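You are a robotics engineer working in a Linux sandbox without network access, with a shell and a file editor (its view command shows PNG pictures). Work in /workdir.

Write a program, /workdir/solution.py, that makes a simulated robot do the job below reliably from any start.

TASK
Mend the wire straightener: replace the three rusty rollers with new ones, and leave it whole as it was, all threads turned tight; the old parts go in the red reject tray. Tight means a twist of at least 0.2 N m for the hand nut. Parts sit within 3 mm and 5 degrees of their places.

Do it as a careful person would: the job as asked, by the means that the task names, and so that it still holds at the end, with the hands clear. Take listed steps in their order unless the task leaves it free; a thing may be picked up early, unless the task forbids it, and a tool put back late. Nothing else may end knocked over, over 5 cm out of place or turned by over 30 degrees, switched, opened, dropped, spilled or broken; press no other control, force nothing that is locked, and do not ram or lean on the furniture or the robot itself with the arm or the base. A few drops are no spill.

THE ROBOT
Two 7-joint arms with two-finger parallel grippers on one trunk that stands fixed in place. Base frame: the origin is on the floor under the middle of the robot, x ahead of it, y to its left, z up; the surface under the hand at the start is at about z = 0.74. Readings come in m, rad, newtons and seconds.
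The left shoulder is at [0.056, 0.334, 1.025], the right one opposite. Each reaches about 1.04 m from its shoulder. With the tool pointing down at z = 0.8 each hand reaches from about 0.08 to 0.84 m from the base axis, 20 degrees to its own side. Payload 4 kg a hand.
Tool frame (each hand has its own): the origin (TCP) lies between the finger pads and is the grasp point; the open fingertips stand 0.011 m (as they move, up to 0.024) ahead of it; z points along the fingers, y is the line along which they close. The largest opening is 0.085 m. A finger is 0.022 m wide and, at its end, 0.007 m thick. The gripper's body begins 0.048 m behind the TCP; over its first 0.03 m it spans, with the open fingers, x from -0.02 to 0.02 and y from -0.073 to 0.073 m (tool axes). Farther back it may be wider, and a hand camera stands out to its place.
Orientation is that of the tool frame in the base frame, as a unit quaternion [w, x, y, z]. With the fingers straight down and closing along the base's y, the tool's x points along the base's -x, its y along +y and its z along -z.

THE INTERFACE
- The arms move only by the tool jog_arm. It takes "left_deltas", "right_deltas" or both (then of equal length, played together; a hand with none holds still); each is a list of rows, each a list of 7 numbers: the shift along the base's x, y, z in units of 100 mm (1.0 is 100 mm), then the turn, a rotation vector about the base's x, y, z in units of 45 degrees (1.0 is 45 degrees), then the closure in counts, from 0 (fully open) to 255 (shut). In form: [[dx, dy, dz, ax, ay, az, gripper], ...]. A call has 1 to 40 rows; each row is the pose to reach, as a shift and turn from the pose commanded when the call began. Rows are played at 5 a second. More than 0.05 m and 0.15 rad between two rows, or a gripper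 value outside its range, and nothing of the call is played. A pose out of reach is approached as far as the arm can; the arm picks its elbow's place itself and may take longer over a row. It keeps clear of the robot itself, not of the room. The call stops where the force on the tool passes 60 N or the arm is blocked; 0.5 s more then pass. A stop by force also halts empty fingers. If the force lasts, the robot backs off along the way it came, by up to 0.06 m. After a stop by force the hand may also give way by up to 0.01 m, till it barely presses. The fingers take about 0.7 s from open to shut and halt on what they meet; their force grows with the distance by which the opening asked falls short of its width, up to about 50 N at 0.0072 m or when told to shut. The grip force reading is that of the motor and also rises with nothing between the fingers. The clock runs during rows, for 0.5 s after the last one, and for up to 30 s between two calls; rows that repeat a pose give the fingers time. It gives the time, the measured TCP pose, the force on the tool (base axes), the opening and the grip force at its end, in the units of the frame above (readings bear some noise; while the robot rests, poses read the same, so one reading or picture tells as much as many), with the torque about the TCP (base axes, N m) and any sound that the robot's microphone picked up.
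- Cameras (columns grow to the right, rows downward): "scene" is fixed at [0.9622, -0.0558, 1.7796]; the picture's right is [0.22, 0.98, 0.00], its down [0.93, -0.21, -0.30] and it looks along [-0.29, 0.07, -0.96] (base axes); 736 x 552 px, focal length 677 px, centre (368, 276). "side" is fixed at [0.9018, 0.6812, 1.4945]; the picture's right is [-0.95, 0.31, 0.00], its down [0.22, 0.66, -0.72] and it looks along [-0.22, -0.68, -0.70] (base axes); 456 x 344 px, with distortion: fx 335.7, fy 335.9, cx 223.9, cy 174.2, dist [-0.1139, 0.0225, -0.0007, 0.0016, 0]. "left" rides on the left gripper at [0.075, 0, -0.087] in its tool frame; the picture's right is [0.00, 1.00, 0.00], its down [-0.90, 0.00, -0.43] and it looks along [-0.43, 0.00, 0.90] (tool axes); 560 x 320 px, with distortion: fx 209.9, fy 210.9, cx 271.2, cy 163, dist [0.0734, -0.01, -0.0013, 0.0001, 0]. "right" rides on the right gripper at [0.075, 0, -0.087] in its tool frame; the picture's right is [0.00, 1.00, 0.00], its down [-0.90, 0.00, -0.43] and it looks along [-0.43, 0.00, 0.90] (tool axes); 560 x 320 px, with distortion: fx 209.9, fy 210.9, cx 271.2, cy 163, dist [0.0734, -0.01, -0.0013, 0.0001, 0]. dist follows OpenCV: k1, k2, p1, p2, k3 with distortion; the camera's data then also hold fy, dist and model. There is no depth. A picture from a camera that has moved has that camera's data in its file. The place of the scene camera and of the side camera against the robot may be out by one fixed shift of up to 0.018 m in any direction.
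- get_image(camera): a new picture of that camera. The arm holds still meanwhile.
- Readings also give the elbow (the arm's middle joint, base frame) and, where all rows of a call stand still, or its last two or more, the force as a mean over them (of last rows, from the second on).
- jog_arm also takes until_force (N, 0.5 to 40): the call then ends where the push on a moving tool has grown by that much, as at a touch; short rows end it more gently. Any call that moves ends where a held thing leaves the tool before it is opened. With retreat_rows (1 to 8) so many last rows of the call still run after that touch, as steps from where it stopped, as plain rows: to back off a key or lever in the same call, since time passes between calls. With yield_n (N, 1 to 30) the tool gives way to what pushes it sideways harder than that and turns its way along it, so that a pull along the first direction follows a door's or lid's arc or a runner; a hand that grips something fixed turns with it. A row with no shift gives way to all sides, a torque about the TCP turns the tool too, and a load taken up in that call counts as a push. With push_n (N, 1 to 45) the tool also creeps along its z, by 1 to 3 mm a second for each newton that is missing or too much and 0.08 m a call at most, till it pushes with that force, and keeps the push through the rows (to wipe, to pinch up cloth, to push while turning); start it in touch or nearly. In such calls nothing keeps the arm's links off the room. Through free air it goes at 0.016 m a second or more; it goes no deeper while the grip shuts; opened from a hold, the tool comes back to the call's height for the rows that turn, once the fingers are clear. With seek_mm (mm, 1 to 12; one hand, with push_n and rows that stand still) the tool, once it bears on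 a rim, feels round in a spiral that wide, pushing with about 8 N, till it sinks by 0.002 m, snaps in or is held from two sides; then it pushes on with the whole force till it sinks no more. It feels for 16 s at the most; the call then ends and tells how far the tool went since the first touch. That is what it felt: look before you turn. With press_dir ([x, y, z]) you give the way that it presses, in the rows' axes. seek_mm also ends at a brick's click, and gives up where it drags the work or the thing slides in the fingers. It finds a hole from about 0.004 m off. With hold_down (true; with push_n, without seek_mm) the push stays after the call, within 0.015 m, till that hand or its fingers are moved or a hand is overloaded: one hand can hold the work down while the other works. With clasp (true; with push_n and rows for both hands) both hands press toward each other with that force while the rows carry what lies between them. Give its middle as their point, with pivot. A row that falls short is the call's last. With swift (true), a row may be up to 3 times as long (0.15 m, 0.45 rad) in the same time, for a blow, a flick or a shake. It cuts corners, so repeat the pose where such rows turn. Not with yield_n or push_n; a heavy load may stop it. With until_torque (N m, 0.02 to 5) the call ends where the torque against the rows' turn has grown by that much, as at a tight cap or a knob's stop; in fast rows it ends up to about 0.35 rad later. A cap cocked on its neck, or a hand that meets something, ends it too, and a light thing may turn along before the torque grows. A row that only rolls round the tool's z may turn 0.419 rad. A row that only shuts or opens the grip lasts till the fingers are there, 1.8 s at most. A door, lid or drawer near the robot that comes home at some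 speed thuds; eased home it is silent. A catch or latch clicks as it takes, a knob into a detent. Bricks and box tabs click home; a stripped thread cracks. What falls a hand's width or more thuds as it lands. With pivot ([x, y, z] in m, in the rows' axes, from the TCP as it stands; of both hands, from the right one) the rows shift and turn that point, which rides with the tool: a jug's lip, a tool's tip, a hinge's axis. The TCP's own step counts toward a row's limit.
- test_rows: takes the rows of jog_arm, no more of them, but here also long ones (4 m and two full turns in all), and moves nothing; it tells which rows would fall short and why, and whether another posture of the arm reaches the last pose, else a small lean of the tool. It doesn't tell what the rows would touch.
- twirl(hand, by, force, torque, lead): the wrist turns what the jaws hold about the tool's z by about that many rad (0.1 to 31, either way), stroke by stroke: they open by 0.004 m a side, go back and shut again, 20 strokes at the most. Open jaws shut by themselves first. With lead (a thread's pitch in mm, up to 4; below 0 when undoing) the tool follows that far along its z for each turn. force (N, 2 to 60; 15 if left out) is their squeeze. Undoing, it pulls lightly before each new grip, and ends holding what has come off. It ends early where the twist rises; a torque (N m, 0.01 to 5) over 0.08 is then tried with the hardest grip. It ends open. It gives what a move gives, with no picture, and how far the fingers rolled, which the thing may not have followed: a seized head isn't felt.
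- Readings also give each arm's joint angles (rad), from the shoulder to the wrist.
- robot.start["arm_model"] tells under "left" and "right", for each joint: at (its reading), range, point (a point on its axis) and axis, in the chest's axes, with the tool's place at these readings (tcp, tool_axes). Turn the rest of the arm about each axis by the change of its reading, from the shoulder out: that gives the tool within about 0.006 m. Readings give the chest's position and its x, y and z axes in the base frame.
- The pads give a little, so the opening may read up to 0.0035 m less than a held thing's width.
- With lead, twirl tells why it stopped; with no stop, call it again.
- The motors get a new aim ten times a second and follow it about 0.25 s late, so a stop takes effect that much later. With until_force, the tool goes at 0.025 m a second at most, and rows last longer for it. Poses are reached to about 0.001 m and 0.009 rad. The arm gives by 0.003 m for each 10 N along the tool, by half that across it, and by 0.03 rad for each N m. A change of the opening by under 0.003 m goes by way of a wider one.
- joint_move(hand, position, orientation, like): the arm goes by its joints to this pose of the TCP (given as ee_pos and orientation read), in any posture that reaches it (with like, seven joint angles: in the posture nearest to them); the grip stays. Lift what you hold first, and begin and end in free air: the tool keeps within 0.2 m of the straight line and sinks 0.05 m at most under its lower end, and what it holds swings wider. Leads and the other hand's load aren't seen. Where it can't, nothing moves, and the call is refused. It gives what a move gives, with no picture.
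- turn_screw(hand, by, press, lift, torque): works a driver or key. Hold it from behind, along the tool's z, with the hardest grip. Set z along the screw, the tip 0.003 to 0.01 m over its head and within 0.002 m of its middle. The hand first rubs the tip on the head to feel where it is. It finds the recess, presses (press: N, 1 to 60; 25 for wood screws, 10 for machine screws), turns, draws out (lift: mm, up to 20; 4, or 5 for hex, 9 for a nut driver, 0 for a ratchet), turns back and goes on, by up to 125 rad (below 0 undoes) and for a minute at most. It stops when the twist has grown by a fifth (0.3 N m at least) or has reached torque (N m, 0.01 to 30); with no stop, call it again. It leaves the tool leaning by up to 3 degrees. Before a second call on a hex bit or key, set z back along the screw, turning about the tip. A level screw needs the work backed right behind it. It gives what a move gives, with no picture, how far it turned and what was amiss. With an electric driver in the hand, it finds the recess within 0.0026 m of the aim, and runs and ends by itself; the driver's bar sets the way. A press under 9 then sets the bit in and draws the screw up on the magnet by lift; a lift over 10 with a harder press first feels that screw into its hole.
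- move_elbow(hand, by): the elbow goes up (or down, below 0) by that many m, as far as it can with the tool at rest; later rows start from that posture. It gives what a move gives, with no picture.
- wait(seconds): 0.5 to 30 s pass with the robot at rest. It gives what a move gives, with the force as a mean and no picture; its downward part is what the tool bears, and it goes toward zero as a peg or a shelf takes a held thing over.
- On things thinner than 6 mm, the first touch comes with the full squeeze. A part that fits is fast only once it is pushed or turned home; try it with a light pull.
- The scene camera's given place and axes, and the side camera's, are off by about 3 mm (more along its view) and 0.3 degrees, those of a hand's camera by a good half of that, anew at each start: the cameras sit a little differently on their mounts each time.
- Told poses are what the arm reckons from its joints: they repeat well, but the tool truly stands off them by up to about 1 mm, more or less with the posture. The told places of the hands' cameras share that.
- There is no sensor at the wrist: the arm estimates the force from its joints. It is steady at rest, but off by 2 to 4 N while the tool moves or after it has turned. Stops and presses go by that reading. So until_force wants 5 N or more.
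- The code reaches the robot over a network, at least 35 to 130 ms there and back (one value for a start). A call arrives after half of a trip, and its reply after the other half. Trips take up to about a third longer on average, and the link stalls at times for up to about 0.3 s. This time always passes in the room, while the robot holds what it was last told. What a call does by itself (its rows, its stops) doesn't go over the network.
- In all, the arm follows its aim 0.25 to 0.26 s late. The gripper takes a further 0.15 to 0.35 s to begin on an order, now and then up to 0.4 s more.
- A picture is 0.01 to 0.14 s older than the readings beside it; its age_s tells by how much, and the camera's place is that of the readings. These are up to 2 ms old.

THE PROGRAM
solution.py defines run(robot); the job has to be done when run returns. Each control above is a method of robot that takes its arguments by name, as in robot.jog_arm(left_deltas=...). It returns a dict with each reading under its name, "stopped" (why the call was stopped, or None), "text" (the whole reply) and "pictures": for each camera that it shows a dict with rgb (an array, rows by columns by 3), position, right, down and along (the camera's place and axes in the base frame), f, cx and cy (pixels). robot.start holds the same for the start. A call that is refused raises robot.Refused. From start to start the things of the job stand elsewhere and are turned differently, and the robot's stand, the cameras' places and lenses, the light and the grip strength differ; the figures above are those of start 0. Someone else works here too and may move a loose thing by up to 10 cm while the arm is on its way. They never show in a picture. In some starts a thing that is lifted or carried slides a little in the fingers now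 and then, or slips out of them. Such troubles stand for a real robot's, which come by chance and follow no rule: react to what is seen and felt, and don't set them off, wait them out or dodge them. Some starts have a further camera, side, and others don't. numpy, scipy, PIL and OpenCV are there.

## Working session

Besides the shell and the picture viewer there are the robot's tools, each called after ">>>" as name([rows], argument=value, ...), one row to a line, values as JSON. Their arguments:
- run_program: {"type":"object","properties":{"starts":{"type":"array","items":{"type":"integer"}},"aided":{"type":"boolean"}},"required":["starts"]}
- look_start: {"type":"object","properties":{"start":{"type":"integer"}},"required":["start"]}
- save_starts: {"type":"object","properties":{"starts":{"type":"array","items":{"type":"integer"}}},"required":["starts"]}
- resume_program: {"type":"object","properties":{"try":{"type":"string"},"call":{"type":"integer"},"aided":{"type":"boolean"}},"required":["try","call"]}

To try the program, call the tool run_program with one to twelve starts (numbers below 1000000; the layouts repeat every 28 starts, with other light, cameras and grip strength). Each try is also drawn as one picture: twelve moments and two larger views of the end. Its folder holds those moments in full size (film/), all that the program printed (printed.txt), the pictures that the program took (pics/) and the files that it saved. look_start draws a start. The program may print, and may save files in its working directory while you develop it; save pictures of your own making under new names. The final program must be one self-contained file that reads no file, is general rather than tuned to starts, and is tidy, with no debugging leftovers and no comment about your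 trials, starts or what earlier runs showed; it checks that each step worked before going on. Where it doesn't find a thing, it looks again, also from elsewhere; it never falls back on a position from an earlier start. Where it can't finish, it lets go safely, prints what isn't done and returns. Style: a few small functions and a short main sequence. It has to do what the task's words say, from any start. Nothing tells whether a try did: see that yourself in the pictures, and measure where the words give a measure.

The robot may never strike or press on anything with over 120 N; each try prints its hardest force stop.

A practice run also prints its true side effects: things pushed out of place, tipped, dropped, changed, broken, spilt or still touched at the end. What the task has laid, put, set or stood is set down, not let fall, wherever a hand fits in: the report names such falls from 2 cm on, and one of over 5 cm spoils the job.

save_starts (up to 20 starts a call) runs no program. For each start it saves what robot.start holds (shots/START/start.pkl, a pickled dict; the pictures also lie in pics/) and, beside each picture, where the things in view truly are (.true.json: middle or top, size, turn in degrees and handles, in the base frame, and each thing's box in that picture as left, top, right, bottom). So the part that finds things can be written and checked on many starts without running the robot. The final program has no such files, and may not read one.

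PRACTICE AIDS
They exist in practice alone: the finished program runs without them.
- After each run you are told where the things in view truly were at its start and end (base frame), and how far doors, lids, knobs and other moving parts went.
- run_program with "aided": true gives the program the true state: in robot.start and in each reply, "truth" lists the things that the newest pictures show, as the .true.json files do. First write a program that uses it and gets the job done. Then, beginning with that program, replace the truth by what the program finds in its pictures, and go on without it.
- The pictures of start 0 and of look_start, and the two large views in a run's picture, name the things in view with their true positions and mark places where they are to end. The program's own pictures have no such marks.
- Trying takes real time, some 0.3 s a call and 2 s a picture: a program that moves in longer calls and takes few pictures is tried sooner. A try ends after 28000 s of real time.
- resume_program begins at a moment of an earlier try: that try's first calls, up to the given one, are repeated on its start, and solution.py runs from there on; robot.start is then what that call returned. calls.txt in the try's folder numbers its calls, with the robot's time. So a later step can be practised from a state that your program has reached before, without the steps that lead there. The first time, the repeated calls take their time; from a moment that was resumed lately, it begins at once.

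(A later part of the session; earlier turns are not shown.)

>>> run_program(starts=[0,1,4,8,12,14,15,20,21,27,32,24], aided=true)

```text
start 0: the program ran to its end; ended at 11 s after 6 calls; force stops 0; side effects: none; picture: runs/004_start0/film.png
truly, at the start (base frame, m): straightener body middle [0.706, 0.094, 0.775], turned 127.0 degrees; grooved roller middle [0.746, 0.007, 0.773], turned 127.0 degrees; grooved roller middle [0.875, -0.223, 0.749], turned 129.0 degrees; grooved roller middle [0.691, -0.338, 0.749], turned -117.0 degrees; grooved roller middle [0.722, 0.106, 0.773], turned 127.0 degrees; grooved roller middle [0.671, 0.106, 0.773], turned 127.0 degrees; grooved roller middle [0.684, 0.155, 0.773], turned 127.0 degrees; grooved roller middle [0.599, -0.118, 0.749], turned 29.0 degrees; long keeper bar middle [0.69, 0.082, 0.788], turned 127.0 degrees; short keeper bar middle [0.722, 0.106, 0.788], turned 127.0 degrees; roller guard middle [0.706, 0.094, 0.809], turned 127.0 degrees; hand nut middle [0.793, -0.022, 0.808], turned 127.0 degrees; hand nut middle [0.618, 0.209, 0.808], turned 127.0 degrees; rusty roller middle [0.759, 0.056, 0.773], turned 127.0 degrees; rusty roller middle [0.708, 0.057, 0.773], turned 127.0 degrees; rusty roller middle [0.634, 0.156, 0.773], turned 127.0 degrees
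truly, at the end (base frame, m): straightener body middle [0.706, 0.094, 0.775], turned 127.0 degrees; grooved roller middle [0.746, 0.007, 0.773], turned 127.0 degrees; grooved roller middle [0.875, -0.223, 0.749], turned 129.0 degrees; grooved roller middle [0.691, -0.338, 0.749], turned -117.0 degrees; grooved roller middle [0.722, 0.106, 0.773], turned 127.0 degrees; grooved roller middle [0.671, 0.106, 0.773], turned 127.0 degrees; grooved roller middle [0.684, 0.155, 0.773], turned 127.0 degrees; grooved roller middle [0.599, -0.118, 0.749], turned 29.0 degrees; long keeper bar middle [0.69, 0.082, 0.788], turned 127.0 degrees; short keeper bar middle [0.722, 0.106, 0.788], turned 127.0 degrees; roller guard middle [0.706, 0.094, 0.809], turned 127.0 degrees; hand nut middle [0.793, -0.022, 0.808], turned 127.0 degrees; hand nut middle [0.618, 0.209, 0.808], turned 127.0 degrees; rusty roller middle [0.759, 0.056, 0.773], turned 127.0 degrees; rusty roller middle [0.708, 0.057, 0.773], turned 127.0 degrees; rusty roller middle [0.634, 0.156, 0.773], turned 127.0 degrees
T0 1797979574.3708742
0.0 left start p [0.515  0.3582 1.0059] F [0. 0. 0.] T [0. 0. 0.] w 0.0853 0.0 q [-0.78  0.81 -1.45  1.48  0.8   1.54  2.5 ] None
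0.0 right start p [ 0.4309 -0.1619  1.0888] F [0. 0. 0.] T [0. 0. 0.] w 0.0853 0.0 q [-0.14  0.31 -0.78  1.44  0.22  1.47  2.5 ] None
5.9 left jm p [0.5503 0.5001 1.1003] F [-1.2 -0.7  0.3] T [ 0.2   0.63 -0.01] w 0.0853 0.0 q [-0.97  0.31 -0.44  1.52 -0.44  1.07  1.23] None
10.3 right jm p [ 0.5502 -0.4999  1.1003] F [ 0.5 -2.3  3.1] T [ 0.66 -0.06 -0.02] w 0.0853 0.0 q [-0.91  0.3  -0.36  1.52 -0.48  1.09  1.25] None
T1 1797979588.2761354

start 1: the program ran to its end; ended at 10 s after 6 calls; force stops 0; side effects: none; picture: runs/004_start1/film.png
truly, at the start (base frame, m): straightener body middle [0.626, -0.046, 0.775], turned 117.0 degrees; grooved roller middle [0.651, -0.138, 0.773], turned 117.0 degrees; grooved roller middle [0.591, -0.412, 0.749], turned 178.0 degrees; grooved roller middle [0.688, -0.256, 0.754], turned -55.0 degrees; grooved roller middle [0.643, -0.037, 0.773], turned 117.0 degrees; grooved roller middle [0.594, -0.028, 0.773], turned 117.0 degrees; grooved roller middle [0.615, 0.018, 0.773], turned 117.0 degrees; grooved roller middle [0.824, -0.413, 0.749], turned -169.0 degrees; long keeper bar middle [0.608, -0.055, 0.788], turned 117.0 degrees; short keeper bar middle [0.643, -0.037, 0.788], turned 117.0 degrees; roller guard middle [0.626, -0.046, 0.809], turned 117.0 degrees; hand nut middle [0.692, -0.175, 0.808], turned 117.0 degrees; hand nut middle [0.559, 0.083, 0.808], turned 117.0 degrees; rusty roller middle [0.672, -0.092, 0.773], turned 117.0 degrees; rusty roller middle [0.622, -0.083, 0.773], turned 117.0 degrees; rusty roller middle [0.565, 0.027, 0.773], turned 117.0 degrees
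truly, at the end (base frame, m): straightener body middle [0.626, -0.046, 0.775], turned 117.0 degrees; grooved roller middle [0.651, -0.138, 0.773], turned 117.0 degrees; grooved roller middle [0.591, -0.412, 0.749], turned 178.0 degrees; grooved roller middle [0.688, -0.256, 0.754], turned -55.0 degrees; grooved roller middle [0.643, -0.037, 0.773], turned 117.0 degrees; grooved roller middle [0.594, -0.028, 0.773], turned 117.0 degrees; grooved roller middle [0.615, 0.018, 0.773], turned 117.0 degrees; grooved roller middle [0.824, -0.413, 0.749], turned -169.0 degrees; long keeper bar middle [0.608, -0.055, 0.788], turned 117.0 degrees; short keeper bar middle [0.643, -0.037, 0.788], turned 117.0 degrees; roller guard middle [0.626, -0.046, 0.809], turned 117.0 degrees; hand nut middle [0.692, -0.175, 0.808], turned 117.0 degrees; hand nut middle [0.559, 0.083, 0.808], turned 117.0 degrees; rusty roller middle [0.672, -0.092, 0.773], turned 117.0 degrees; rusty roller middle [0.622, -0.083, 0.773], turned 117.0 degrees; rusty roller middle [0.565, 0.027, 0.773], turned 117.0 degrees
T0 1797979516.5855775
0.0 left start p [0.5035 0.2046 1.0256] F [0. 0. 0.] T [0. 0. 0.] w 0.0851 0.1 q [-0.13  0.46 -0.64  1.43  0.27  1.34  2.63] None
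0.0 right start p [ 0.4934 -0.2289  1.0458] F [0. 0. 0.] T [0. 0. 0.] w 0.0851 0.0 q [-0.45  0.57 -1.16  1.43  0.52  1.48  2.44] None
6.0 left jm p [0.5505 0.5001 1.0996] F [ 0.7 -0.7 -0.7] T [-0.09 -0.23  0.04] w 0.0851 0.1 q [-0.94  0.31 -0.4   1.52 -0.46  1.08  1.24] None
10.3 right jm p [ 0.5495 -0.5     1.1001] F [ 1.3  1.1 -0.5] T [0.05 0.29 0.02] w 0.0851 0.0 q [-0.97  0.31 -0.44  1.52 -0.45  1.08  1.23] None
T1 1797979533.1399293

start 4: the program ran to its end; ended at 12 s after 6 calls; force stops 0; side effects: none; picture: runs/004_start4/film.png
truly, at the start (base frame, m): straightener body middle [0.584, 0.113, 0.775], turned -58.0 degrees; grooved roller middle [0.55, 0.203, 0.773], turned -58.0 degrees; grooved roller middle [0.539, 0.353, 0.749], turned -21.0 degrees; grooved roller middle [0.84, 0.096, 0.749], turned 140.0 degrees; grooved roller middle [0.567, 0.103, 0.773], turned -58.0 degrees; grooved roller middle [0.617, 0.098, 0.773], turned -58.0 degrees; grooved roller middle [0.6, 0.05, 0.773], turned -58.0 degrees; grooved roller middle [0.812, 0.421, 0.755], turned -73.0 degrees; long keeper bar middle [0.6, 0.124, 0.788], turned -58.0 degrees; short keeper bar middle [0.567, 0.103, 0.788], turned -57.0 degrees; roller guard middle [0.584, 0.113, 0.809], turned -58.0 degrees; hand nut middle [0.506, 0.236, 0.808], turned -58.0 degrees; hand nut middle [0.661, -0.009, 0.808], turned -58.0 degrees; rusty roller middle [0.533, 0.155, 0.773], turned -58.0 degrees; rusty roller middle [0.584, 0.15, 0.773], turned -58.0 degrees; rusty roller middle [0.65, 0.046, 0.773], turned -58.0 degrees
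truly, at the end (base frame, m): straightener body middle [0.584, 0.113, 0.775], turned -58.0 degrees; grooved roller middle [0.55, 0.203, 0.773], turned -58.0 degrees; grooved roller middle [0.539, 0.353, 0.749], turned -21.0 degrees; grooved roller middle [0.84, 0.096, 0.749], turned 140.0 degrees; grooved roller middle [0.567, 0.103, 0.773], turned -58.0 degrees; grooved roller middle [0.617, 0.098, 0.773], turned -58.0 degrees; grooved roller middle [0.6, 0.05, 0.773], turned -58.0 degrees; grooved roller middle [0.812, 0.421, 0.755], turned -73.0 degrees; long keeper bar middle [0.6, 0.124, 0.788], turned -58.0 degrees; short keeper bar middle [0.567, 0.103, 0.788], turned -57.0 degrees; roller guard middle [0.584, 0.113, 0.809], turned -58.0 degrees; hand nut middle [0.506, 0.236, 0.808], turned -58.0 degrees; hand nut middle [0.661, -0.009, 0.808], turned -58.0 degrees; rusty roller middle [0.533, 0.155, 0.773], turned -58.0 degrees; rusty roller middle [0.584, 0.15, 0.773], turned -58.0 degrees; rusty roller middle [0.65, 0.046, 0.773], turned -58.0 degrees
T0 1797979516.645098
0.0 left start p [0.5337 0.3293 1.0024] F [0. 0. 0.] T [0. 0. 0.] w 0.0853 0.1 q [-0.49  0.56 -0.82  1.43  0.4   1.33  2.79] None
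0.0 right start p [ 0.5248 -0.1419  1.029 ] F [0. 0. 0.] T [0. 0. 0.] w 0.0853 0.1 q [-0.02  0.58 -0.74  1.27  0.38  1.43  2.46] None
6.7 left jm p [0.5497 0.4997 1.1003] F [-4.2 -4.2  3.4] T [ 0.89 -0.45  0.02] w 0.0853 0.0 q [-0.95  0.31 -0.41  1.52 -0.45  1.08  1.24] None
11.1 right jm p [ 0.5499 -0.5001  1.1001] F [-1.8  5.7  0.2] T [-0.55 -0.25 -0.58] w 0.0853 0.1 q [-0.93  0.3  -0.38  1.52 -0.46  1.08  1.25] None
T1 1797979534.3315866

start 8: the program ran to its end; ended at 10 s after 6 calls; force stops 0; side effects: none; picture: runs/004_start8/film.png
truly, at the start (base frame, m): straightener body middle [0.617, -0.085, 0.775], turned 93.0 degrees; grooved roller middle [0.602, -0.179, 0.773], turned 93.0 degrees; grooved roller middle [0.815, -0.14, 0.749], turned -104.0 degrees; grooved roller middle [0.719, -0.118, 0.749], turned 76.0 degrees; grooved roller middle [0.637, -0.083, 0.773], turned 93.0 degrees; grooved roller middle [0.595, -0.055, 0.773], turned 93.0 degrees; grooved roller middle [0.633, -0.022, 0.773], turned 93.0 degrees; grooved roller middle [0.843, -0.23, 0.749], turned -8.0 degrees; long keeper bar middle [0.597, -0.086, 0.788], turned 93.0 degrees; short keeper bar middle [0.637, -0.083, 0.788], turned 93.0 degrees; roller guard middle [0.617, -0.085, 0.809], turned 93.0 degrees; hand nut middle [0.625, -0.229, 0.808], turned 93.0 degrees; hand nut middle [0.609, 0.06, 0.808], turned 93.0 degrees; rusty roller middle [0.64, -0.145, 0.773], turned 93.0 degrees; rusty roller middle [0.599, -0.117, 0.773], turned 93.0 degrees; rusty roller middle [0.592, 0.007, 0.773], turned 93.0 degrees
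truly, at the end (base frame, m): straightener body middle [0.617, -0.085, 0.775], turned 93.0 degrees; grooved roller middle [0.602, -0.179, 0.773], turned 93.0 degrees; grooved roller middle [0.815, -0.14, 0.749], turned -104.0 degrees; grooved roller middle [0.719, -0.118, 0.749], turned 76.0 degrees; grooved roller middle [0.637, -0.083, 0.773], turned 93.0 degrees; grooved roller middle [0.595, -0.055, 0.773], turned 93.0 degrees; grooved roller middle [0.633, -0.022, 0.773], turned 93.0 degrees; grooved roller middle [0.843, -0.23, 0.749], turned -8.0 degrees; long keeper bar middle [0.597, -0.086, 0.788], turned 93.0 degrees; short keeper bar middle [0.637, -0.083, 0.788], turned 93.0 degrees; roller guard middle [0.617, -0.085, 0.809], turned 93.0 degrees; hand nut middle [0.625, -0.229, 0.808], turned 93.0 degrees; hand nut middle [0.609, 0.06, 0.808], turned 93.0 degrees; rusty roller middle [0.64, -0.145, 0.773], turned 93.0 degrees; rusty roller middle [0.599, -0.117, 0.773], turned 93.0 degrees; rusty roller middle [0.592, 0.007, 0.773], turned 93.0 degrees
T0 1797979457.3860643
0.0 left start p [0.5127 0.1794 1.0093] F [0. 0. 0.] T [0. 0. 0.] w 0.0852 0.0 q [-0.2   0.58 -0.89  1.4   0.45  1.37  2.44] None
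0.0 right start p [ 0.4254 -0.1741  1.0625] F [0. 0. 0.] T [0. 0. 0.] w 0.0852 0.1 q [-0.2   0.3  -0.8   1.54  0.22  1.39  2.52] None
5.6 left jm p [0.5497 0.5005 1.1004] F [ 0.4 -0.8 -0.5] T [ 0.57  0.02 -0.05] w 0.0852 0.0 q [-0.94  0.31 -0.39  1.52 -0.47  1.08  1.25] None
10.1 right jm p [ 0.5493 -0.4999  1.0997] F [-2.3  0.8 -3.6] T [ 0.3  -0.03  0.19] w 0.0852 0.0 q [-0.92  0.3  -0.37  1.52 -0.47  1.08  1.25] None
T1 1797979474.0899196

start 12: the program ran to its end; ended at 11 s after 6 calls; force stops 0; side effects: none; picture: runs/004_start12/film.png
truly, at the start (base frame, m): straightener body middle [0.66, -0.005, 0.775], turned 70.0 degrees; grooved roller middle [0.608, -0.086, 0.773], turned 70.0 degrees; grooved roller middle [0.852, -0.185, 0.749], turned -4.0 degrees; grooved roller middle [0.547, -0.377, 0.749], turned 138.0 degrees; grooved roller middle [0.678, -0.012, 0.773], turned 70.0 degrees; grooved roller middle [0.652, 0.031, 0.773], turned 70.0 degrees; grooved roller middle [0.7, 0.046, 0.773], turned 70.0 degrees; grooved roller middle [0.629, -0.271, 0.757], turned 156.0 degrees; long keeper bar middle [0.641, 0.002, 0.788], turned 70.0 degrees; short keeper bar middle [0.678, -0.012, 0.788], turned 70.0 degrees; roller guard middle [0.66, -0.005, 0.809], turned 70.0 degrees; hand nut middle [0.609, -0.141, 0.808], turned 70.0 degrees; hand nut middle [0.71, 0.13, 0.808], turned 70.0 degrees; rusty roller middle [0.657, -0.071, 0.773], turned 70.0 degrees; rusty roller middle [0.63, -0.028, 0.773], turned 70.0 degrees; rusty roller middle [0.673, 0.089, 0.773], turned 70.0 degrees
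truly, at the end (base frame, m): straightener body middle [0.66, -0.005, 0.775], turned 70.0 degrees; grooved roller middle [0.608, -0.086, 0.773], turned 70.0 degrees; grooved roller middle [0.852, -0.185, 0.749], turned -4.0 degrees; grooved roller middle [0.547, -0.377, 0.749], turned 138.0 degrees; grooved roller middle [0.678, -0.012, 0.773], turned 70.0 degrees; grooved roller middle [0.652, 0.031, 0.773], turned 70.0 degrees; grooved roller middle [0.7, 0.046, 0.773], turned 70.0 degrees; grooved roller middle [0.629, -0.271, 0.757], turned 156.0 degrees; long keeper bar middle [0.641, 0.002, 0.788], turned 70.0 degrees; short keeper bar middle [0.678, -0.012, 0.788], turned 70.0 degrees; roller guard middle [0.66, -0.005, 0.809], turned 70.0 degrees; hand nut middle [0.609, -0.141, 0.808], turned 70.0 degrees; hand nut middle [0.71, 0.13, 0.808], turned 70.0 degrees; rusty roller middle [0.657, -0.071, 0.773], turned 70.0 degrees; rusty roller middle [0.63, -0.028, 0.773], turned 70.0 degrees; rusty roller middle [0.673, 0.089, 0.773], turned 70.0 degrees
T0 1797979457.2231712
0.0 left start p [0.4342 0.1517 1.0672] F [0. 0. 0.] T [0. 0. 0.] w 0.0852 0.0 q [ 0.14  0.28 -0.4   1.48  0.11  1.4   2.59] None
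0.0 right start p [ 0.4156 -0.1961  1.0847] F [0. 0. 0.] T [0. 0. 0.] w 0.0852 0.0 q [-0.51  0.39 -1.25  1.53  0.37  1.49  2.4 ] None
5.9 left jm p [0.5496 0.4998 1.0998] F [ 1.   3.9 -1.2] T [-0.43 -0.12 -0.57] w 0.0852 0.1 q [-0.94  0.31 -0.4   1.52 -0.46  1.08  1.25] None
10.1 right jm p [ 0.5503 -0.5004  1.1001] F [2.8 1.9 2.1] T [-0.46  0.6  -0.09] w 0.0852 0.1 q [-0.96  0.31 -0.42  1.52 -0.45  1.08  1.23] None
T1 1797979474.523835

start 14: the program ran to its end; ended at 10 s after 6 calls; force stops 0; side effects: none; picture: runs/004_start14/film.png
truly, at the start (base frame, m): straightener body middle [0.535, -0.028, 0.775], turned 97.0 degrees; grooved roller middle [0.527, -0.122, 0.773], turned 97.0 degrees; grooved roller middle [0.573, -0.408, 0.749], turned -67.0 degrees; grooved roller middle [0.708, -0.091, 0.749], turned -137.0 degrees; grooved roller middle [0.555, -0.025, 0.773], turned 97.0 degrees; grooved roller middle [0.511, 0.001, 0.773], turned 97.0 degrees; grooved roller middle [0.547, 0.036, 0.773], turned 97.0 degrees; grooved roller middle [0.885, -0.165, 0.758], turned -81.0 degrees; long keeper bar middle [0.515, -0.03, 0.788], turned 97.0 degrees; short keeper bar middle [0.555, -0.025, 0.788], turned 97.0 degrees; roller guard middle [0.535, -0.028, 0.809], turned 97.0 degrees; hand nut middle [0.553, -0.171, 0.808], turned 97.0 degrees; hand nut middle [0.516, 0.116, 0.808], turned 97.0 degrees; rusty roller middle [0.563, -0.086, 0.773], turned 97.0 degrees; rusty roller middle [0.519, -0.061, 0.773], turned 97.0 degrees; rusty roller middle [0.503, 0.062, 0.773], turned 97.0 degrees
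truly, at the end (base frame, m): straightener body middle [0.535, -0.028, 0.775], turned 97.0 degrees; grooved roller middle [0.527, -0.122, 0.773], turned 97.0 degrees; grooved roller middle [0.573, -0.408, 0.749], turned -67.0 degrees; grooved roller middle [0.708, -0.091, 0.749], turned -137.0 degrees; grooved roller middle [0.555, -0.025, 0.773], turned 97.0 degrees; grooved roller middle [0.511, 0.001, 0.773], turned 97.0 degrees; grooved roller middle [0.547, 0.036, 0.773], turned 97.0 degrees; grooved roller middle [0.885, -0.165, 0.758], turned -81.0 degrees; long keeper bar middle [0.515, -0.03, 0.788], turned 97.0 degrees; short keeper bar middle [0.555, -0.025, 0.788], turned 97.0 degrees; roller guard middle [0.535, -0.028, 0.809], turned 97.0 degrees; hand nut middle [0.553, -0.171, 0.808], turned 97.0 degrees; hand nut middle [0.516, 0.116, 0.808], turned 97.0 degrees; rusty roller middle [0.563, -0.086, 0.773], turned 97.0 degrees; rusty roller middle [0.519, -0.061, 0.773], turned 97.0 degrees; rusty roller middle [0.503, 0.062, 0.773], turned 97.0 degrees
T0 1797979574.80686
0.0 left start p [0.4051 0.2173 1.107 ] F [0. 0. 0.] T [0. 0. 0.] w 0.0852 0.0 q [-0.67  0.46 -1.51  1.51  0.46  1.6   2.32] None
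0.0 right start p [ 0.4189 -0.1898  1.1031] F [0. 0. 0.] T [0. 0. 0.] w 0.0852 0.0 q [-0.3   0.27 -0.88  1.46  0.21  1.51  2.56] None
5.0 left jm p [0.5503 0.5    1.1002] F [-4.3  0.1  3.1] T [-0.11 -0.47 -0.21] w 0.0852 0.1 q [-0.94  0.31 -0.4   1.52 -0.46  1.08  1.24] None
9.6 right jm p [ 0.55   -0.5001  1.0996] F [0.4 2.6 2.2] T [-0.2   0.47  0.44] w 0.0852 0.1 q [-0.92  0.31 -0.38  1.52 -0.47  1.08  1.25] None
T1 1797979588.4945004

start 15: the program ran to its end; ended at 10 s after 6 calls; force stops 0; side effects: none; picture: runs/004_start15/film.png
truly, at the start (base frame, m): straightener body middle [0.708, -0.063, 0.775], turned -90.0 degrees; grooved roller middle [0.728, 0.03, 0.773], turned -90.0 degrees; grooved roller middle [0.831, 0.108, 0.749], turned 146.0 degrees; grooved roller middle [0.616, 0.307, 0.749], turned -20.0 degrees; grooved roller middle [0.688, -0.063, 0.773], turned -90.0 degrees; grooved roller middle [0.728, -0.094, 0.773], turned -90.0 degrees; grooved roller middle [0.688, -0.125, 0.773], turned -90.0 degrees; grooved roller middle [0.817, -0.011, 0.749], turned 1.0 degrees; long keeper bar middle [0.728, -0.063, 0.788], turned -90.0 degrees; short keeper bar middle [0.688, -0.063, 0.788], turned -90.0 degrees; roller guard middle [0.708, -0.063, 0.809], turned -90.0 degrees; hand nut middle [0.708, 0.082, 0.808], turned -90.0 degrees; hand nut middle [0.707, -0.208, 0.808], turned -90.0 degrees; rusty roller middle [0.688, -0.001, 0.773], turned -90.0 degrees; rusty roller middle [0.728, -0.032, 0.773], turned -90.0 degrees; rusty roller middle [0.727, -0.156, 0.773], turned -90.0 degrees
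truly, at the end (base frame, m): straightener body middle [0.708, -0.063, 0.775], turned -90.0 degrees; grooved roller middle [0.728, 0.03, 0.773], turned -90.0 degrees; grooved roller middle [0.831, 0.108, 0.749], turned 146.0 degrees; grooved roller middle [0.616, 0.307, 0.749], turned -20.0 degrees; grooved roller middle [0.688, -0.063, 0.773], turned -90.0 degrees; grooved roller middle [0.728, -0.094, 0.773], turned -90.0 degrees; grooved roller middle [0.688, -0.125, 0.773], turned -90.0 degrees; grooved roller middle [0.817, -0.011, 0.749], turned 1.0 degrees; long keeper bar middle [0.728, -0.063, 0.788], turned -90.0 degrees; short keeper bar middle [0.688, -0.063, 0.788], turned -90.0 degrees; roller guard middle [0.708, -0.063, 0.809], turned -90.0 degrees; hand nut middle [0.708, 0.082, 0.808], turned -90.0 degrees; hand nut middle [0.707, -0.208, 0.808], turned -90.0 degrees; rusty roller middle [0.688, -0.001, 0.773], turned -90.0 degrees; rusty roller middle [0.728, -0.032, 0.773], turned -90.0 degrees; rusty roller middle [0.727, -0.156, 0.773], turned -90.0 degrees
T0 1797979455.3246582
0.0 left start p [0.4477 0.1041 1.0641] F [0. 0. 0.] T [0. 0. 0.] w 0.0851 0.0 q [ 0.22  0.37 -0.46  1.38  0.16  1.42  2.47] None
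0.0 right start p [ 0.4142 -0.2005  1.1021] F [0. 0. 0.] T [0. 0. 0.] w 0.0851 0.1 q [-0.53  0.37 -1.26  1.48  0.35  1.54  2.42] None
5.5 left jm p [0.5503 0.5001 1.1003] F [-0.6  3.3  3.8] T [-0.01  0.3  -0.3 ] w 0.0851 0.2 q [-0.93  0.31 -0.39  1.51 -0.46  1.08  1.24] None
9.8 right jm p [ 0.55   -0.5003  1.1007] F [ 0.3 -4.9  1. ] T [0.55 0.02 0.07] w 0.0851 0.1 q [-0.95  0.31 -0.41  1.52 -0.45  1.08  1.24] None
T1 1797979472.6384566

start 20: the program ran to its end; ended at 15 s after 6 calls; force stops 0; side effects: none; picture: runs/004_start20/film.png
truly, at the start (base frame, m): straightener body middle [0.692, 0.053, 0.775], turned -92.0 degrees; grooved roller middle [0.716, 0.145, 0.773], turned -92.0 degrees; grooved roller middle [1.017, 0.303, 0.749], turned 55.0 degrees; grooved roller middle [0.597, 0.264, 0.749], turned 173.0 degrees; grooved roller middle [0.672, 0.053, 0.773], turned -92.0 degrees; grooved roller middle [0.71, 0.021, 0.773], turned -92.0 degrees; grooved roller middle [0.669, -0.008, 0.773], turned -92.0 degrees; grooved roller middle [0.803, 0.196, 0.749], turned -18.0 degrees; long keeper bar middle [0.712, 0.052, 0.788], turned -92.0 degrees; short keeper bar middle [0.672, 0.053, 0.788], turned -92.0 degrees; roller guard middle [0.692, 0.053, 0.809], turned -92.0 degrees; hand nut middle [0.698, 0.198, 0.808], turned -92.0 degrees; hand nut middle [0.685, -0.092, 0.808], turned -92.0 degrees; rusty roller middle [0.674, 0.115, 0.773], turned -93.0 degrees; rusty roller middle [0.713, 0.083, 0.773], turned -92.0 degrees; rusty roller middle [0.708, -0.041, 0.773], turned -92.0 degrees
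truly, at the end (base frame, m): straightener body middle [0.692, 0.053, 0.775], turned -92.0 degrees; grooved roller middle [0.716, 0.145, 0.773], turned -92.0 degrees; grooved roller middle [1.017, 0.303, 0.749], turned 55.0 degrees; grooved roller middle [0.597, 0.264, 0.749], turned 173.0 degrees; grooved roller middle [0.672, 0.053, 0.773], turned -92.0 degrees; grooved roller middle [0.71, 0.021, 0.773], turned -92.0 degrees; grooved roller middle [0.669, -0.008, 0.773], turned -92.0 degrees; grooved roller middle [0.803, 0.196, 0.749], turned -18.0 degrees; long keeper bar middle [0.712, 0.052, 0.788], turned -92.0 degrees; short keeper bar middle [0.672, 0.053, 0.788], turned -92.0 degrees; roller guard middle [0.692, 0.053, 0.809], turned -92.0 degrees; hand nut middle [0.698, 0.198, 0.808], turned -92.0 degrees; hand nut middle [0.685, -0.092, 0.808], turned -92.0 degrees; rusty roller middle [0.674, 0.115, 0.773], turned -93.0 degrees; rusty roller middle [0.713, 0.083, 0.773], turned -92.0 degrees; rusty roller middle [0.708, -0.041, 0.773], turned -92.0 degrees
T0 1797979519.5555174
0.0 left start p [0.4688 0.2753 1.0496] F [0. 0. 0.] T [0. 0. 0.] w 0.0852 0.1 q [ 2.38 -0.8   1.42  1.58  0.8   1.67  2.22] None
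0.0 right start p [ 0.442  -0.1274  1.065 ] F [0. 0. 0.] T [0. 0. 0.] w 0.0852 0.1 q [ 0.01  0.37 -0.69  1.43  0.24  1.43  2.44] None
10.4 left jm p [0.5498 0.5006 1.0998] F [-0.1 -5.5  0.6] T [0.58 0.29 0.65] w 0.0852 0.0 q [-0.92  0.31 -0.38  1.52 -0.47  1.08  1.25] None
14.6 right jm p [ 0.55   -0.5009  1.1001] F [1.  0.7 1. ] T [-0.23  0.1   0.1 ] w 0.0852 0.0 q [-0.93  0.31 -0.38  1.51 -0.46  1.09  1.25] None
T1 1797979540.3735745

start 21: the program ran to its end; ended at 10 s after 6 calls; force stops 0; side effects: none; picture: runs/004_start21/film.png
truly, at the start (base frame, m): straightener body middle [0.625, -0.097, 0.775], turned 110.0 degrees; grooved roller middle [0.637, -0.191, 0.773], turned 110.0 degrees; grooved roller middle [0.518, -0.357, 0.749], turned 11.0 degrees; grooved roller middle [0.603, -0.409, 0.755], turned -122.0 degrees; grooved roller middle [0.644, -0.09, 0.773], turned 110.0 degrees; grooved roller middle [0.595, -0.074, 0.773], turned 110.0 degrees; grooved roller middle [0.623, -0.031, 0.773], turned 110.0 degrees; grooved roller middle [0.904, -0.319, 0.749], turned -114.0 degrees; long keeper bar middle [0.606, -0.103, 0.788], turned 110.0 degrees; short keeper bar middle [0.644, -0.09, 0.788], turned 110.0 degrees; roller guard middle [0.625, -0.097, 0.809], turned 110.0 degrees; hand nut middle [0.673, -0.233, 0.808], turned 110.0 degrees; hand nut middle [0.576, 0.04, 0.808], turned 110.0 degrees; rusty roller middle [0.664, -0.148, 0.773], turned 110.0 degrees; rusty roller middle [0.616, -0.133, 0.773], turned 110.0 degrees; rusty roller middle [0.575, -0.016, 0.773], turned 110.0 degrees
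truly, at the end (base frame, m): straightener body middle [0.625, -0.097, 0.775], turned 110.0 degrees; grooved roller middle [0.637, -0.191, 0.773], turned 110.0 degrees; grooved roller middle [0.518, -0.357, 0.749], turned 11.0 degrees; grooved roller middle [0.603, -0.409, 0.755], turned -122.0 degrees; grooved roller middle [0.644, -0.09, 0.773], turned 110.0 degrees; grooved roller middle [0.595, -0.074, 0.773], turned 110.0 degrees; grooved roller middle [0.623, -0.031, 0.773], turned 110.0 degrees; grooved roller middle [0.904, -0.319, 0.749], turned -114.0 degrees; long keeper bar middle [0.606, -0.103, 0.788], turned 110.0 degrees; short keeper bar middle [0.644, -0.09, 0.788], turned 110.0 degrees; roller guard middle [0.625, -0.097, 0.809], turned 110.0 degrees; hand nut middle [0.673, -0.233, 0.808], turned 110.0 degrees; hand nut middle [0.576, 0.04, 0.808], turned 110.0 degrees; rusty roller middle [0.664, -0.148, 0.773], turned 110.0 degrees; rusty roller middle [0.616, -0.133, 0.773], turned 110.0 degrees; rusty roller middle [0.575, -0.016, 0.773], turned 110.0 degrees
T0 1797979574.1970582
0.0 left start p [0.4504 0.0927 1.0869] F [0. 0. 0.] T [0. 0. 0.] w 0.0852 0.1 q [ 0.29  0.38 -0.39  1.29  0.14  1.5   2.47] None
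0.0 right start p [ 0.4881 -0.24    1.0649] F [0. 0. 0.] T [0. 0. 0.] w 0.0852 0.0 q [-0.49  0.55 -1.18  1.4   0.5   1.52  2.48] None
5.5 left jm p [0.5501 0.5001 1.1004] F [-1.9 -3.8 -1.5] T [-0.01 -0.5   0.18] w 0.0852 0.2 q [-0.94  0.31 -0.4   1.52 -0.46  1.08  1.24] None
9.8 right jm p [ 0.5497 -0.5002  1.0997] F [ 1.5 -3.1  3.5] T [0.48 0.28 0.42] w 0.0852 0.1 q [-0.95  0.31 -0.41  1.52 -0.46  1.08  1.24] None
T1 1797979587.6323636

start 27: the program ran to its end; ended at 15 s after 6 calls; force stops 0; side effects: none; picture: runs/004_start27/film.png
truly, at the start (base frame, m): straightener body middle [0.604, 0.111, 0.775], turned -81.0 degrees; grooved roller middle [0.608, 0.206, 0.773], turned -81.0 degrees; grooved roller middle [0.814, 0.286, 0.749], turned 14.0 degrees; grooved roller middle [0.722, 0.162, 0.749], turned 103.0 degrees; grooved roller middle [0.584, 0.108, 0.773], turned -81.0 degrees; grooved roller middle [0.628, 0.084, 0.773], turned -81.0 degrees; grooved roller middle [0.594, 0.047, 0.773], turned -81.0 degrees; grooved roller middle [0.652, 0.38, 0.759], turned -12.0 degrees; long keeper bar middle [0.623, 0.114, 0.788], turned -81.0 degrees; short keeper bar middle [0.584, 0.108, 0.788], turned -81.0 degrees; roller guard middle [0.604, 0.111, 0.809], turned -81.0 degrees; hand nut middle [0.58, 0.254, 0.808], turned -81.0 degrees; hand nut middle [0.627, -0.032, 0.808], turned -81.0 degrees; rusty roller middle [0.574, 0.169, 0.773], turned -81.0 degrees; rusty roller middle [0.618, 0.145, 0.773], turned -81.0 degrees; rusty roller middle [0.638, 0.023, 0.773], turned -81.0 degrees
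truly, at the end (base frame, m): straightener body middle [0.604, 0.111, 0.775], turned -81.0 degrees; grooved roller middle [0.608, 0.206, 0.773], turned -81.0 degrees; grooved roller middle [0.814, 0.286, 0.749], turned 14.0 degrees; grooved roller middle [0.722, 0.162, 0.749], turned 103.0 degrees; grooved roller middle [0.584, 0.108, 0.773], turned -81.0 degrees; grooved roller middle [0.628, 0.084, 0.773], turned -81.0 degrees; grooved roller middle [0.594, 0.047, 0.773], turned -81.0 degrees; grooved roller middle [0.652, 0.38, 0.759], turned -12.0 degrees; long keeper bar middle [0.623, 0.114, 0.788], turned -81.0 degrees; short keeper bar middle [0.584, 0.108, 0.788], turned -81.0 degrees; roller guard middle [0.604, 0.111, 0.809], turned -81.0 degrees; hand nut middle [0.58, 0.254, 0.808], turned -81.0 degrees; hand nut middle [0.627, -0.032, 0.808], turned -81.0 degrees; rusty roller middle [0.574, 0.169, 0.773], turned -81.0 degrees; rusty roller middle [0.618, 0.145, 0.773], turned -81.0 degrees; rusty roller middle [0.638, 0.023, 0.773], turned -81.0 degrees
T0 1797979455.021869
0.0 left start p [0.459  0.2913 1.0878] F [0. 0. 0.] T [0. 0. 0.] w 0.0852 0.0 q [ 2.33 -0.76  1.36  1.51  0.76  1.76  2.27] None
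0.0 right start p [ 0.4499 -0.0951  1.034 ] F [0. 0. 0.] T [0. 0. 0.] w 0.0852 0.1 q [ 0.2   0.42 -0.52  1.43  0.21  1.35  2.42] None
10.2 left jm p [0.5496 0.5002 1.0998] F [ 1.1 -1.7  2.9] T [0.11 0.34 0.2 ] w 0.0852 0.1 q [-0.94  0.31 -0.4   1.52 -0.46  1.08  1.24] None
14.4 right jm p [ 0.55   -0.5007  1.0999] F [0.4 2.1 2.6] T [-0.19  0.66  0.44] w 0.0852 0.0 q [-0.94  0.31 -0.39  1.52 -0.46  1.08  1.24] None
T1 1797979477.4035327

start 32: the program ran to its end; ended at 11 s after 6 calls; force stops 0; side effects: none; picture: runs/004_start32/film.png
truly, at the start (base frame, m): straightener body middle [0.584, 0.113, 0.775], turned -58.0 degrees; grooved roller middle [0.55, 0.203, 0.773], turned -58.0 degrees; grooved roller middle [0.539, 0.353, 0.749], turned -21.0 degrees; grooved roller middle [0.84, 0.096, 0.749], turned 140.0 degrees; grooved roller middle [0.567, 0.103, 0.773], turned -58.0 degrees; grooved roller middle [0.617, 0.098, 0.773], turned -58.0 degrees; grooved roller middle [0.6, 0.05, 0.773], turned -58.0 degrees; grooved roller middle [0.812, 0.421, 0.755], turned -73.0 degrees; long keeper bar middle [0.6, 0.124, 0.788], turned -58.0 degrees; short keeper bar middle [0.567, 0.103, 0.788], turned -57.0 degrees; roller guard middle [0.584, 0.113, 0.809], turned -58.0 degrees; hand nut middle [0.506, 0.236, 0.808], turned -58.0 degrees; hand nut middle [0.661, -0.009, 0.808], turned -58.0 degrees; rusty roller middle [0.533, 0.155, 0.773], turned -58.0 degrees; rusty roller middle [0.584, 0.15, 0.773], turned -58.0 degrees; rusty roller middle [0.65, 0.046, 0.773], turned -58.0 degrees
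truly, at the end (base frame, m): straightener body middle [0.584, 0.113, 0.775], turned -58.0 degrees; grooved roller middle [0.55, 0.203, 0.773], turned -58.0 degrees; grooved roller middle [0.539, 0.353, 0.749], turned -21.0 degrees; grooved roller middle [0.84, 0.096, 0.749], turned 140.0 degrees; grooved roller middle [0.567, 0.103, 0.773], turned -58.0 degrees; grooved roller middle [0.617, 0.098, 0.773], turned -58.0 degrees; grooved roller middle [0.6, 0.05, 0.773], turned -58.0 degrees; grooved roller middle [0.812, 0.421, 0.755], turned -73.0 degrees; long keeper bar middle [0.6, 0.124, 0.788], turned -58.0 degrees; short keeper bar middle [0.567, 0.103, 0.788], turned -57.0 degrees; roller guard middle [0.584, 0.113, 0.809], turned -58.0 degrees; hand nut middle [0.506, 0.236, 0.808], turned -58.0 degrees; hand nut middle [0.661, -0.009, 0.808], turned -58.0 degrees; rusty roller middle [0.533, 0.155, 0.773], turned -58.0 degrees; rusty roller middle [0.584, 0.15, 0.773], turned -58.0 degrees; rusty roller middle [0.65, 0.046, 0.773], turned -58.0 degrees
T0 1797979513.123214
0.0 left start p [0.4909 0.2321 1.0256] F [0. 0. 0.] T [0. 0. 0.] w 0.0851 0.1 q [-0.15  0.39 -0.54  1.5   0.2   1.31  2.73] None
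0.0 right start p [ 0.5256 -0.1361  1.0174] F [0. 0. 0.] T [0. 0. 0.] w 0.0851 0.1 q [ 0.03  0.57 -0.64  1.29  0.33  1.39  2.49] None
6.4 left jm p [0.5502 0.5    1.1002] F [1.8 3.  0.1] T [-0.46  0.04 -0.17] w 0.0851 0.2 q [-0.94  0.31 -0.4   1.52 -0.46  1.08  1.24] None
10.9 right jm p [ 0.5499 -0.5005  1.0998] F [0.2 2.4 0.1] T [-0.39  0.76 -0.15] w 0.0851 0.1 q [-0.93  0.31 -0.38  1.52 -0.47  1.09  1.25] None
T1 1797979530.1439002

start 24: the program ran to its end; ended at 11 s after 6 calls; force stops 0; side effects: none; picture: runs/004_start24/film.png
truly, at the start (base frame, m): straightener body middle [0.637, 0.05, 0.775], turned 79.0 degrees; grooved roller middle [0.6, -0.037, 0.773], turned 79.0 degrees; grooved roller middle [0.63, -0.196, 0.759], turned -71.0 degrees; grooved roller middle [0.679, -0.279, 0.749], turned 30.0 degrees; grooved roller middle [0.657, 0.046, 0.773], turned 79.0 degrees; grooved roller middle [0.623, 0.084, 0.773], turned 79.0 degrees; grooved roller middle [0.668, 0.107, 0.773], turned 79.0 degrees; grooved roller middle [0.835, -0.198, 0.749], turned -104.0 degrees; long keeper bar middle [0.617, 0.054, 0.788], turned 79.0 degrees; short keeper bar middle [0.657, 0.047, 0.788], turned 79.0 degrees; roller guard middle [0.637, 0.05, 0.809], turned 79.0 degrees; hand nut middle [0.61, -0.092, 0.808], turned 79.0 degrees; hand nut middle [0.664, 0.193, 0.808], turned 79.0 degrees; rusty roller middle [0.645, -0.014, 0.773], turned 79.0 degrees; rusty roller middle [0.612, 0.024, 0.773], turned 79.0 degrees; rusty roller middle [0.635, 0.145, 0.773], turned 79.0 degrees
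truly, at the end (base frame, m): straightener body middle [0.637, 0.05, 0.775], turned 79.0 degrees; grooved roller middle [0.6, -0.037, 0.773], turned 79.0 degrees; grooved roller middle [0.63, -0.196, 0.759], turned -71.0 degrees; grooved roller middle [0.679, -0.279, 0.749], turned 30.0 degrees; grooved roller middle [0.657, 0.046, 0.773], turned 79.0 degrees; grooved roller middle [0.623, 0.084, 0.773], turned 79.0 degrees; grooved roller middle [0.668, 0.107, 0.773], turned 79.0 degrees; grooved roller middle [0.835, -0.198, 0.749], turned -104.0 degrees; long keeper bar middle [0.617, 0.054, 0.788], turned 79.0 degrees; short keeper bar middle [0.657, 0.047, 0.788], turned 79.0 degrees; roller guard middle [0.637, 0.05, 0.809], turned 79.0 degrees; hand nut middle [0.61, -0.092, 0.808], turned 79.0 degrees; hand nut middle [0.664, 0.193, 0.808], turned 79.0 degrees; rusty roller middle [0.645, -0.014, 0.773], turned 79.0 degrees; rusty roller middle [0.612, 0.024, 0.773], turned 79.0 degrees; rusty roller middle [0.635, 0.145, 0.773], turned 79.0 degrees
T0 1797979572.275938
0.0 left start p [0.4682 0.2769 1.0486] F [0. 0. 0.] T [0. 0. 0.] w 0.0852 0.0 q [-0.62  0.47 -1.14  1.53  0.43  1.42  2.6 ] None
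0.0 right start p [ 0.5245 -0.1424  1.0358] F [0. 0. 0.] T [0. 0. 0.] w 0.0852 0.1 q [-0.01  0.56 -0.7   1.26  0.35  1.44  2.49] None
5.9 left jm p [0.5506 0.5001 1.1001] F [ 0.  -1.  -0.5] T [-0.36 -0.03  0.33] w 0.0852 0.1 q [-0.96  0.31 -0.43  1.52 -0.45  1.08  1.24] None
10.4 right jm p [ 0.5494 -0.5003  1.1   ] F [ 5.6 -3.4  4.2] T [0.11 1.23 0.3 ] w 0.0852 0.0 q [-0.95  0.31 -0.41  1.52 -0.46  1.08  1.25] None
T1 1797979585.413714
```

```bash
cd /workdir; for d in $(ls -d runs/* | tail -12); do echo $d; sed 's/F \[.*\] w/w/' $d/printed.txt; done
```

```text
runs/004_start0
T0 1797979574.3708742
0.0 left start p [0.515  0.3582 1.0059] w 0.0853 0.0 q [-0.78  0.81 -1.45  1.48  0.8   1.54  2.5 ] None
0.0 right start p [ 0.4309 -0.1619  1.0888] w 0.0853 0.0 q [-0.14  0.31 -0.78  1.44  0.22  1.47  2.5 ] None
5.9 left jm p [0.5503 0.5001 1.1003] w 0.0853 0.0 q [-0.97  0.31 -0.44  1.52 -0.44  1.07  1.23] None
10.3 right jm p [ 0.5502 -0.4999  1.1003] w 0.0853 0.0 q [-0.91  0.3  -0.36  1.52 -0.48  1.09  1.25] None
T1 1797979588.2761354
runs/004_start1
T0 1797979516.5855775
0.0 left start p [0.5035 0.2046 1.0256] w 0.0851 0.1 q [-0.13  0.46 -0.64  1.43  0.27  1.34  2.63] None
0.0 right start p [ 0.4934 -0.2289  1.0458] w 0.0851 0.0 q [-0.45  0.57 -1.16  1.43  0.52  1.48  2.44] None
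6.0 left jm p [0.5505 0.5001 1.0996] w 0.0851 0.1 q [-0.94  0.31 -0.4   1.52 -0.46  1.08  1.24] None
10.3 right jm p [ 0.5495 -0.5     1.1001] w 0.0851 0.0 q [-0.97  0.31 -0.44  1.52 -0.45  1.08  1.23] None
T1 1797979533.1399293
runs/004_start12
T0 1797979457.2231712
0.0 left start p [0.4342 0.1517 1.0672] w 0.0852 0.0 q [ 0.14  0.28 -0.4   1.48  0.11  1.4   2.59] None
0.0 right start p [ 0.4156 -0.1961  1.0847] w 0.0852 0.0 q [-0.51  0.39 -1.25  1.53  0.37  1.49  2.4 ] None
5.9 left jm p [0.5496 0.4998 1.0998] w 0.0852 0.1 q [-0.94  0.31 -0.4   1.52 -0.46  1.08  1.25] None
10.1 right jm p [ 0.5503 -0.5004  1.1001] w 0.0852 0.1 q [-0.96  0.31 -0.42  1.52 -0.45  1.08  1.23] None
T1 1797979474.523835
runs/004_start14
T0 1797979574.80686
0.0 left start p [0.4051 0.2173 1.107 ] w 0.0852 0.0 q [-0.67  0.46 -1.51  1.51  0.46  1.6   2.32] None
0.0 right start p [ 0.4189 -0.1898  1.1031] w 0.0852 0.0 q [-0.3   0.27 -0.88  1.46  0.21  1.51  2.56] None
5.0 left jm p [0.5503 0.5    1.1002] w 0.0852 0.1 q [-0.94  0.31 -0.4   1.52 -0.46  1.08  1.24] None
9.6 right jm p [ 0.55   -0.5001  1.0996] w 0.0852 0.1 q [-0.92  0.31 -0.38  1.52 -0.47  1.08  1.25] None
T1 1797979588.4945004
runs/004_start15
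T0 1797979455.3246582
0.0 left start p [0.4477 0.1041 1.0641] w 0.0851 0.0 q [ 0.22  0.37 -0.46  1.38  0.16  1.42  2.47] None
0.0 right start p [ 0.4142 -0.2005  1.1021] w 0.0851 0.1 q [-0.53  0.37 -1.26  1.48  0.35  1.54  2.42] None
5.5 left jm p [0.5503 0.5001 1.1003] w 0.0851 0.2 q [-0.93  0.31 -0.39  1.51 -0.46  1.08  1.24] None
9.8 right jm p [ 0.55   -0.5003  1.1007] w 0.0851 0.1 q [-0.95  0.31 -0.41  1.52 -0.45  1.08  1.24] None
T1 1797979472.6384566
runs/004_start20
T0 1797979519.5555174
0.0 left start p [0.4688 0.2753 1.0496] w 0.0852 0.1 q [ 2.38 -0.8   1.42  1.58  0.8   1.67  2.22] None
0.0 right start p [ 0.442  -0.1274  1.065 ] w 0.0852 0.1 q [ 0.01  0.37 -0.69  1.43  0.24  1.43  2.44] None
10.4 left jm p [0.5498 0.5006 1.0998] w 0.0852 0.0 q [-0.92  0.31 -0.38  1.52 -0.47  1.08  1.25] None
14.6 right jm p [ 0.55   -0.5009  1.1001] w 0.0852 0.0 q [-0.93  0.31 -0.38  1.51 -0.46  1.09  1.25] None
T1 1797979540.3735745
runs/004_start21
T0 1797979574.1970582
0.0 left start p [0.4504 0.0927 1.0869] w 0.0852 0.1 q [ 0.29  0.38 -0.39  1.29  0.14  1.5   2.47] None
0.0 right start p [ 0.4881 -0.24    1.0649] w 0.0852 0.0 q [-0.49  0.55 -1.18  1.4   0.5   1.52  2.48] None
5.5 left jm p [0.5501 0.5001 1.1004] w 0.0852 0.2 q [-0.94  0.31 -0.4   1.52 -0.46  1.08  1.24] None
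9.8 right jm p [ 0.5497 -0.5002  1.0997] w 0.0852 0.1 q [-0.95  0.31 -0.41  1.52 -0.46  1.08  1.24] None
T1 1797979587.6323636
runs/004_start24
T0 1797979572.275938
0.0 left start p [0.4682 0.2769 1.0486] w 0.0852 0.0 q [-0.62  0.47 -1.14  1.53  0.43  1.42  2.6 ] None
0.0 right start p [ 0.5245 -0.1424  1.0358] w 0.0852 0.1 q [-0.01  0.56 -0.7   1.26  0.35  1.44  2.49] None
5.9 left jm p [0.5506 0.5001 1.1001] w 0.0852 0.1 q [-0.96  0.31 -0.43  1.52 -0.45  1.08  1.24] None
10.4 right jm p [ 0.5494 -0.5003  1.1   ] w 0.0852 0.0 q [-0.95  0.31 -0.41  1.52 -0.46  1.08  1.25] None
T1 1797979585.413714
runs/004_start27
T0 1797979455.021869
0.0 left start p [0.459  0.2913 1.0878] w 0.0852 0.0 q [ 2.33 -0.76  1.36  1.51  0.76  1.76  2.27] None
0.0 right start p [ 0.4499 -0.0951  1.034 ] w 0.0852 0.1 q [ 0.2   0.42 -0.52  1.43  0.21  1.35  2.42] None
10.2 left jm p [0.5496 0.5002 1.0998] w 0.0852 0.1 q [-0.94  0.31 -0.4   1.52 -0.46  1.08  1.24] None
14.4 right jm p [ 0.55   -0.5007  1.0999] w 0.0852 0.0 q [-0.94  0.31 -0.39  1.52 -0.46  1.08  1.24] None
T1 1797979477.4035327
runs/004_start32
T0 1797979513.123214
0.0 left start p [0.4909 0.2321 1.0256] w 0.0851 0.1 q [-0.15  0.39 -0.54  1.5   0.2   1.31  2.73] None
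0.0 right start p [ 0.5256 -0.1361  1.0174] w 0.0851 0.1 q [ 0.03  0.57 -0.64  1.29  0.33  1.39  2.49] None
6.4 left jm p [0.5502 0.5    1.1002] w 0.0851 0.2 q [-0.94  0.31 -0.4   1.52 -0.46  1.08  1.24] None
10.9 right jm p [ 0.5499 -0.5005  1.0998] w 0.0851 0.1 q [-0.93  0.31 -0.38  1.52 -0.47  1.09  1.25] None
T1 1797979530.1439002
runs/004_start4
T0 1797979516.645098
0.0 left start p [0.5337 0.3293 1.0024] w 0.0853 0.1 q [-0.49  0.56 -0.82  1.43  0.4   1.33  2.79] None
0.0 right start p [ 0.5248 -0.1419  1.029 ] w 0.0853 0.1 q [-0.02  0.58 -0.74  1.27  0.38  1.43  2.46] None
6.7 left jm p [0.5497 0.4997 1.1003] w 0.0853 0.0 q [-0.95  0.31 -0.41  1.52 -0.45  1.08  1.24] None
11.1 right jm p [ 0.5499 -0.5001  1.1001] w 0.0853 0.1 q [-0.93  0.3  -0.38  1.52 -0.46  1.08  1.25] None
T1 1797979534.3315866
runs/004_start8
T0 1797979457.3860643
0.0 left start p [0.5127 0.1794 1.0093] w 0.0852 0.0 q [-0.2   0.58 -0.89  1.4   0.45  1.37  2.44] None
0.0 right start p [ 0.4254 -0.1741  1.0625] w 0.0852 0.1 q [-0.2   0.3  -0.8   1.54  0.22  1.39  2.52] None
5.6 left jm p [0.5497 0.5005 1.1004] w 0.0852 0.0 q [-0.94  0.31 -0.39  1.52 -0.47  1.08  1.25] None
10.1 right jm p [ 0.5493 -0.4999  1.0997] w 0.0852 0.0 q [-0.92  0.3  -0.37  1.52 -0.47  1.08  1.25] None
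T1 1797979474.0899196
```

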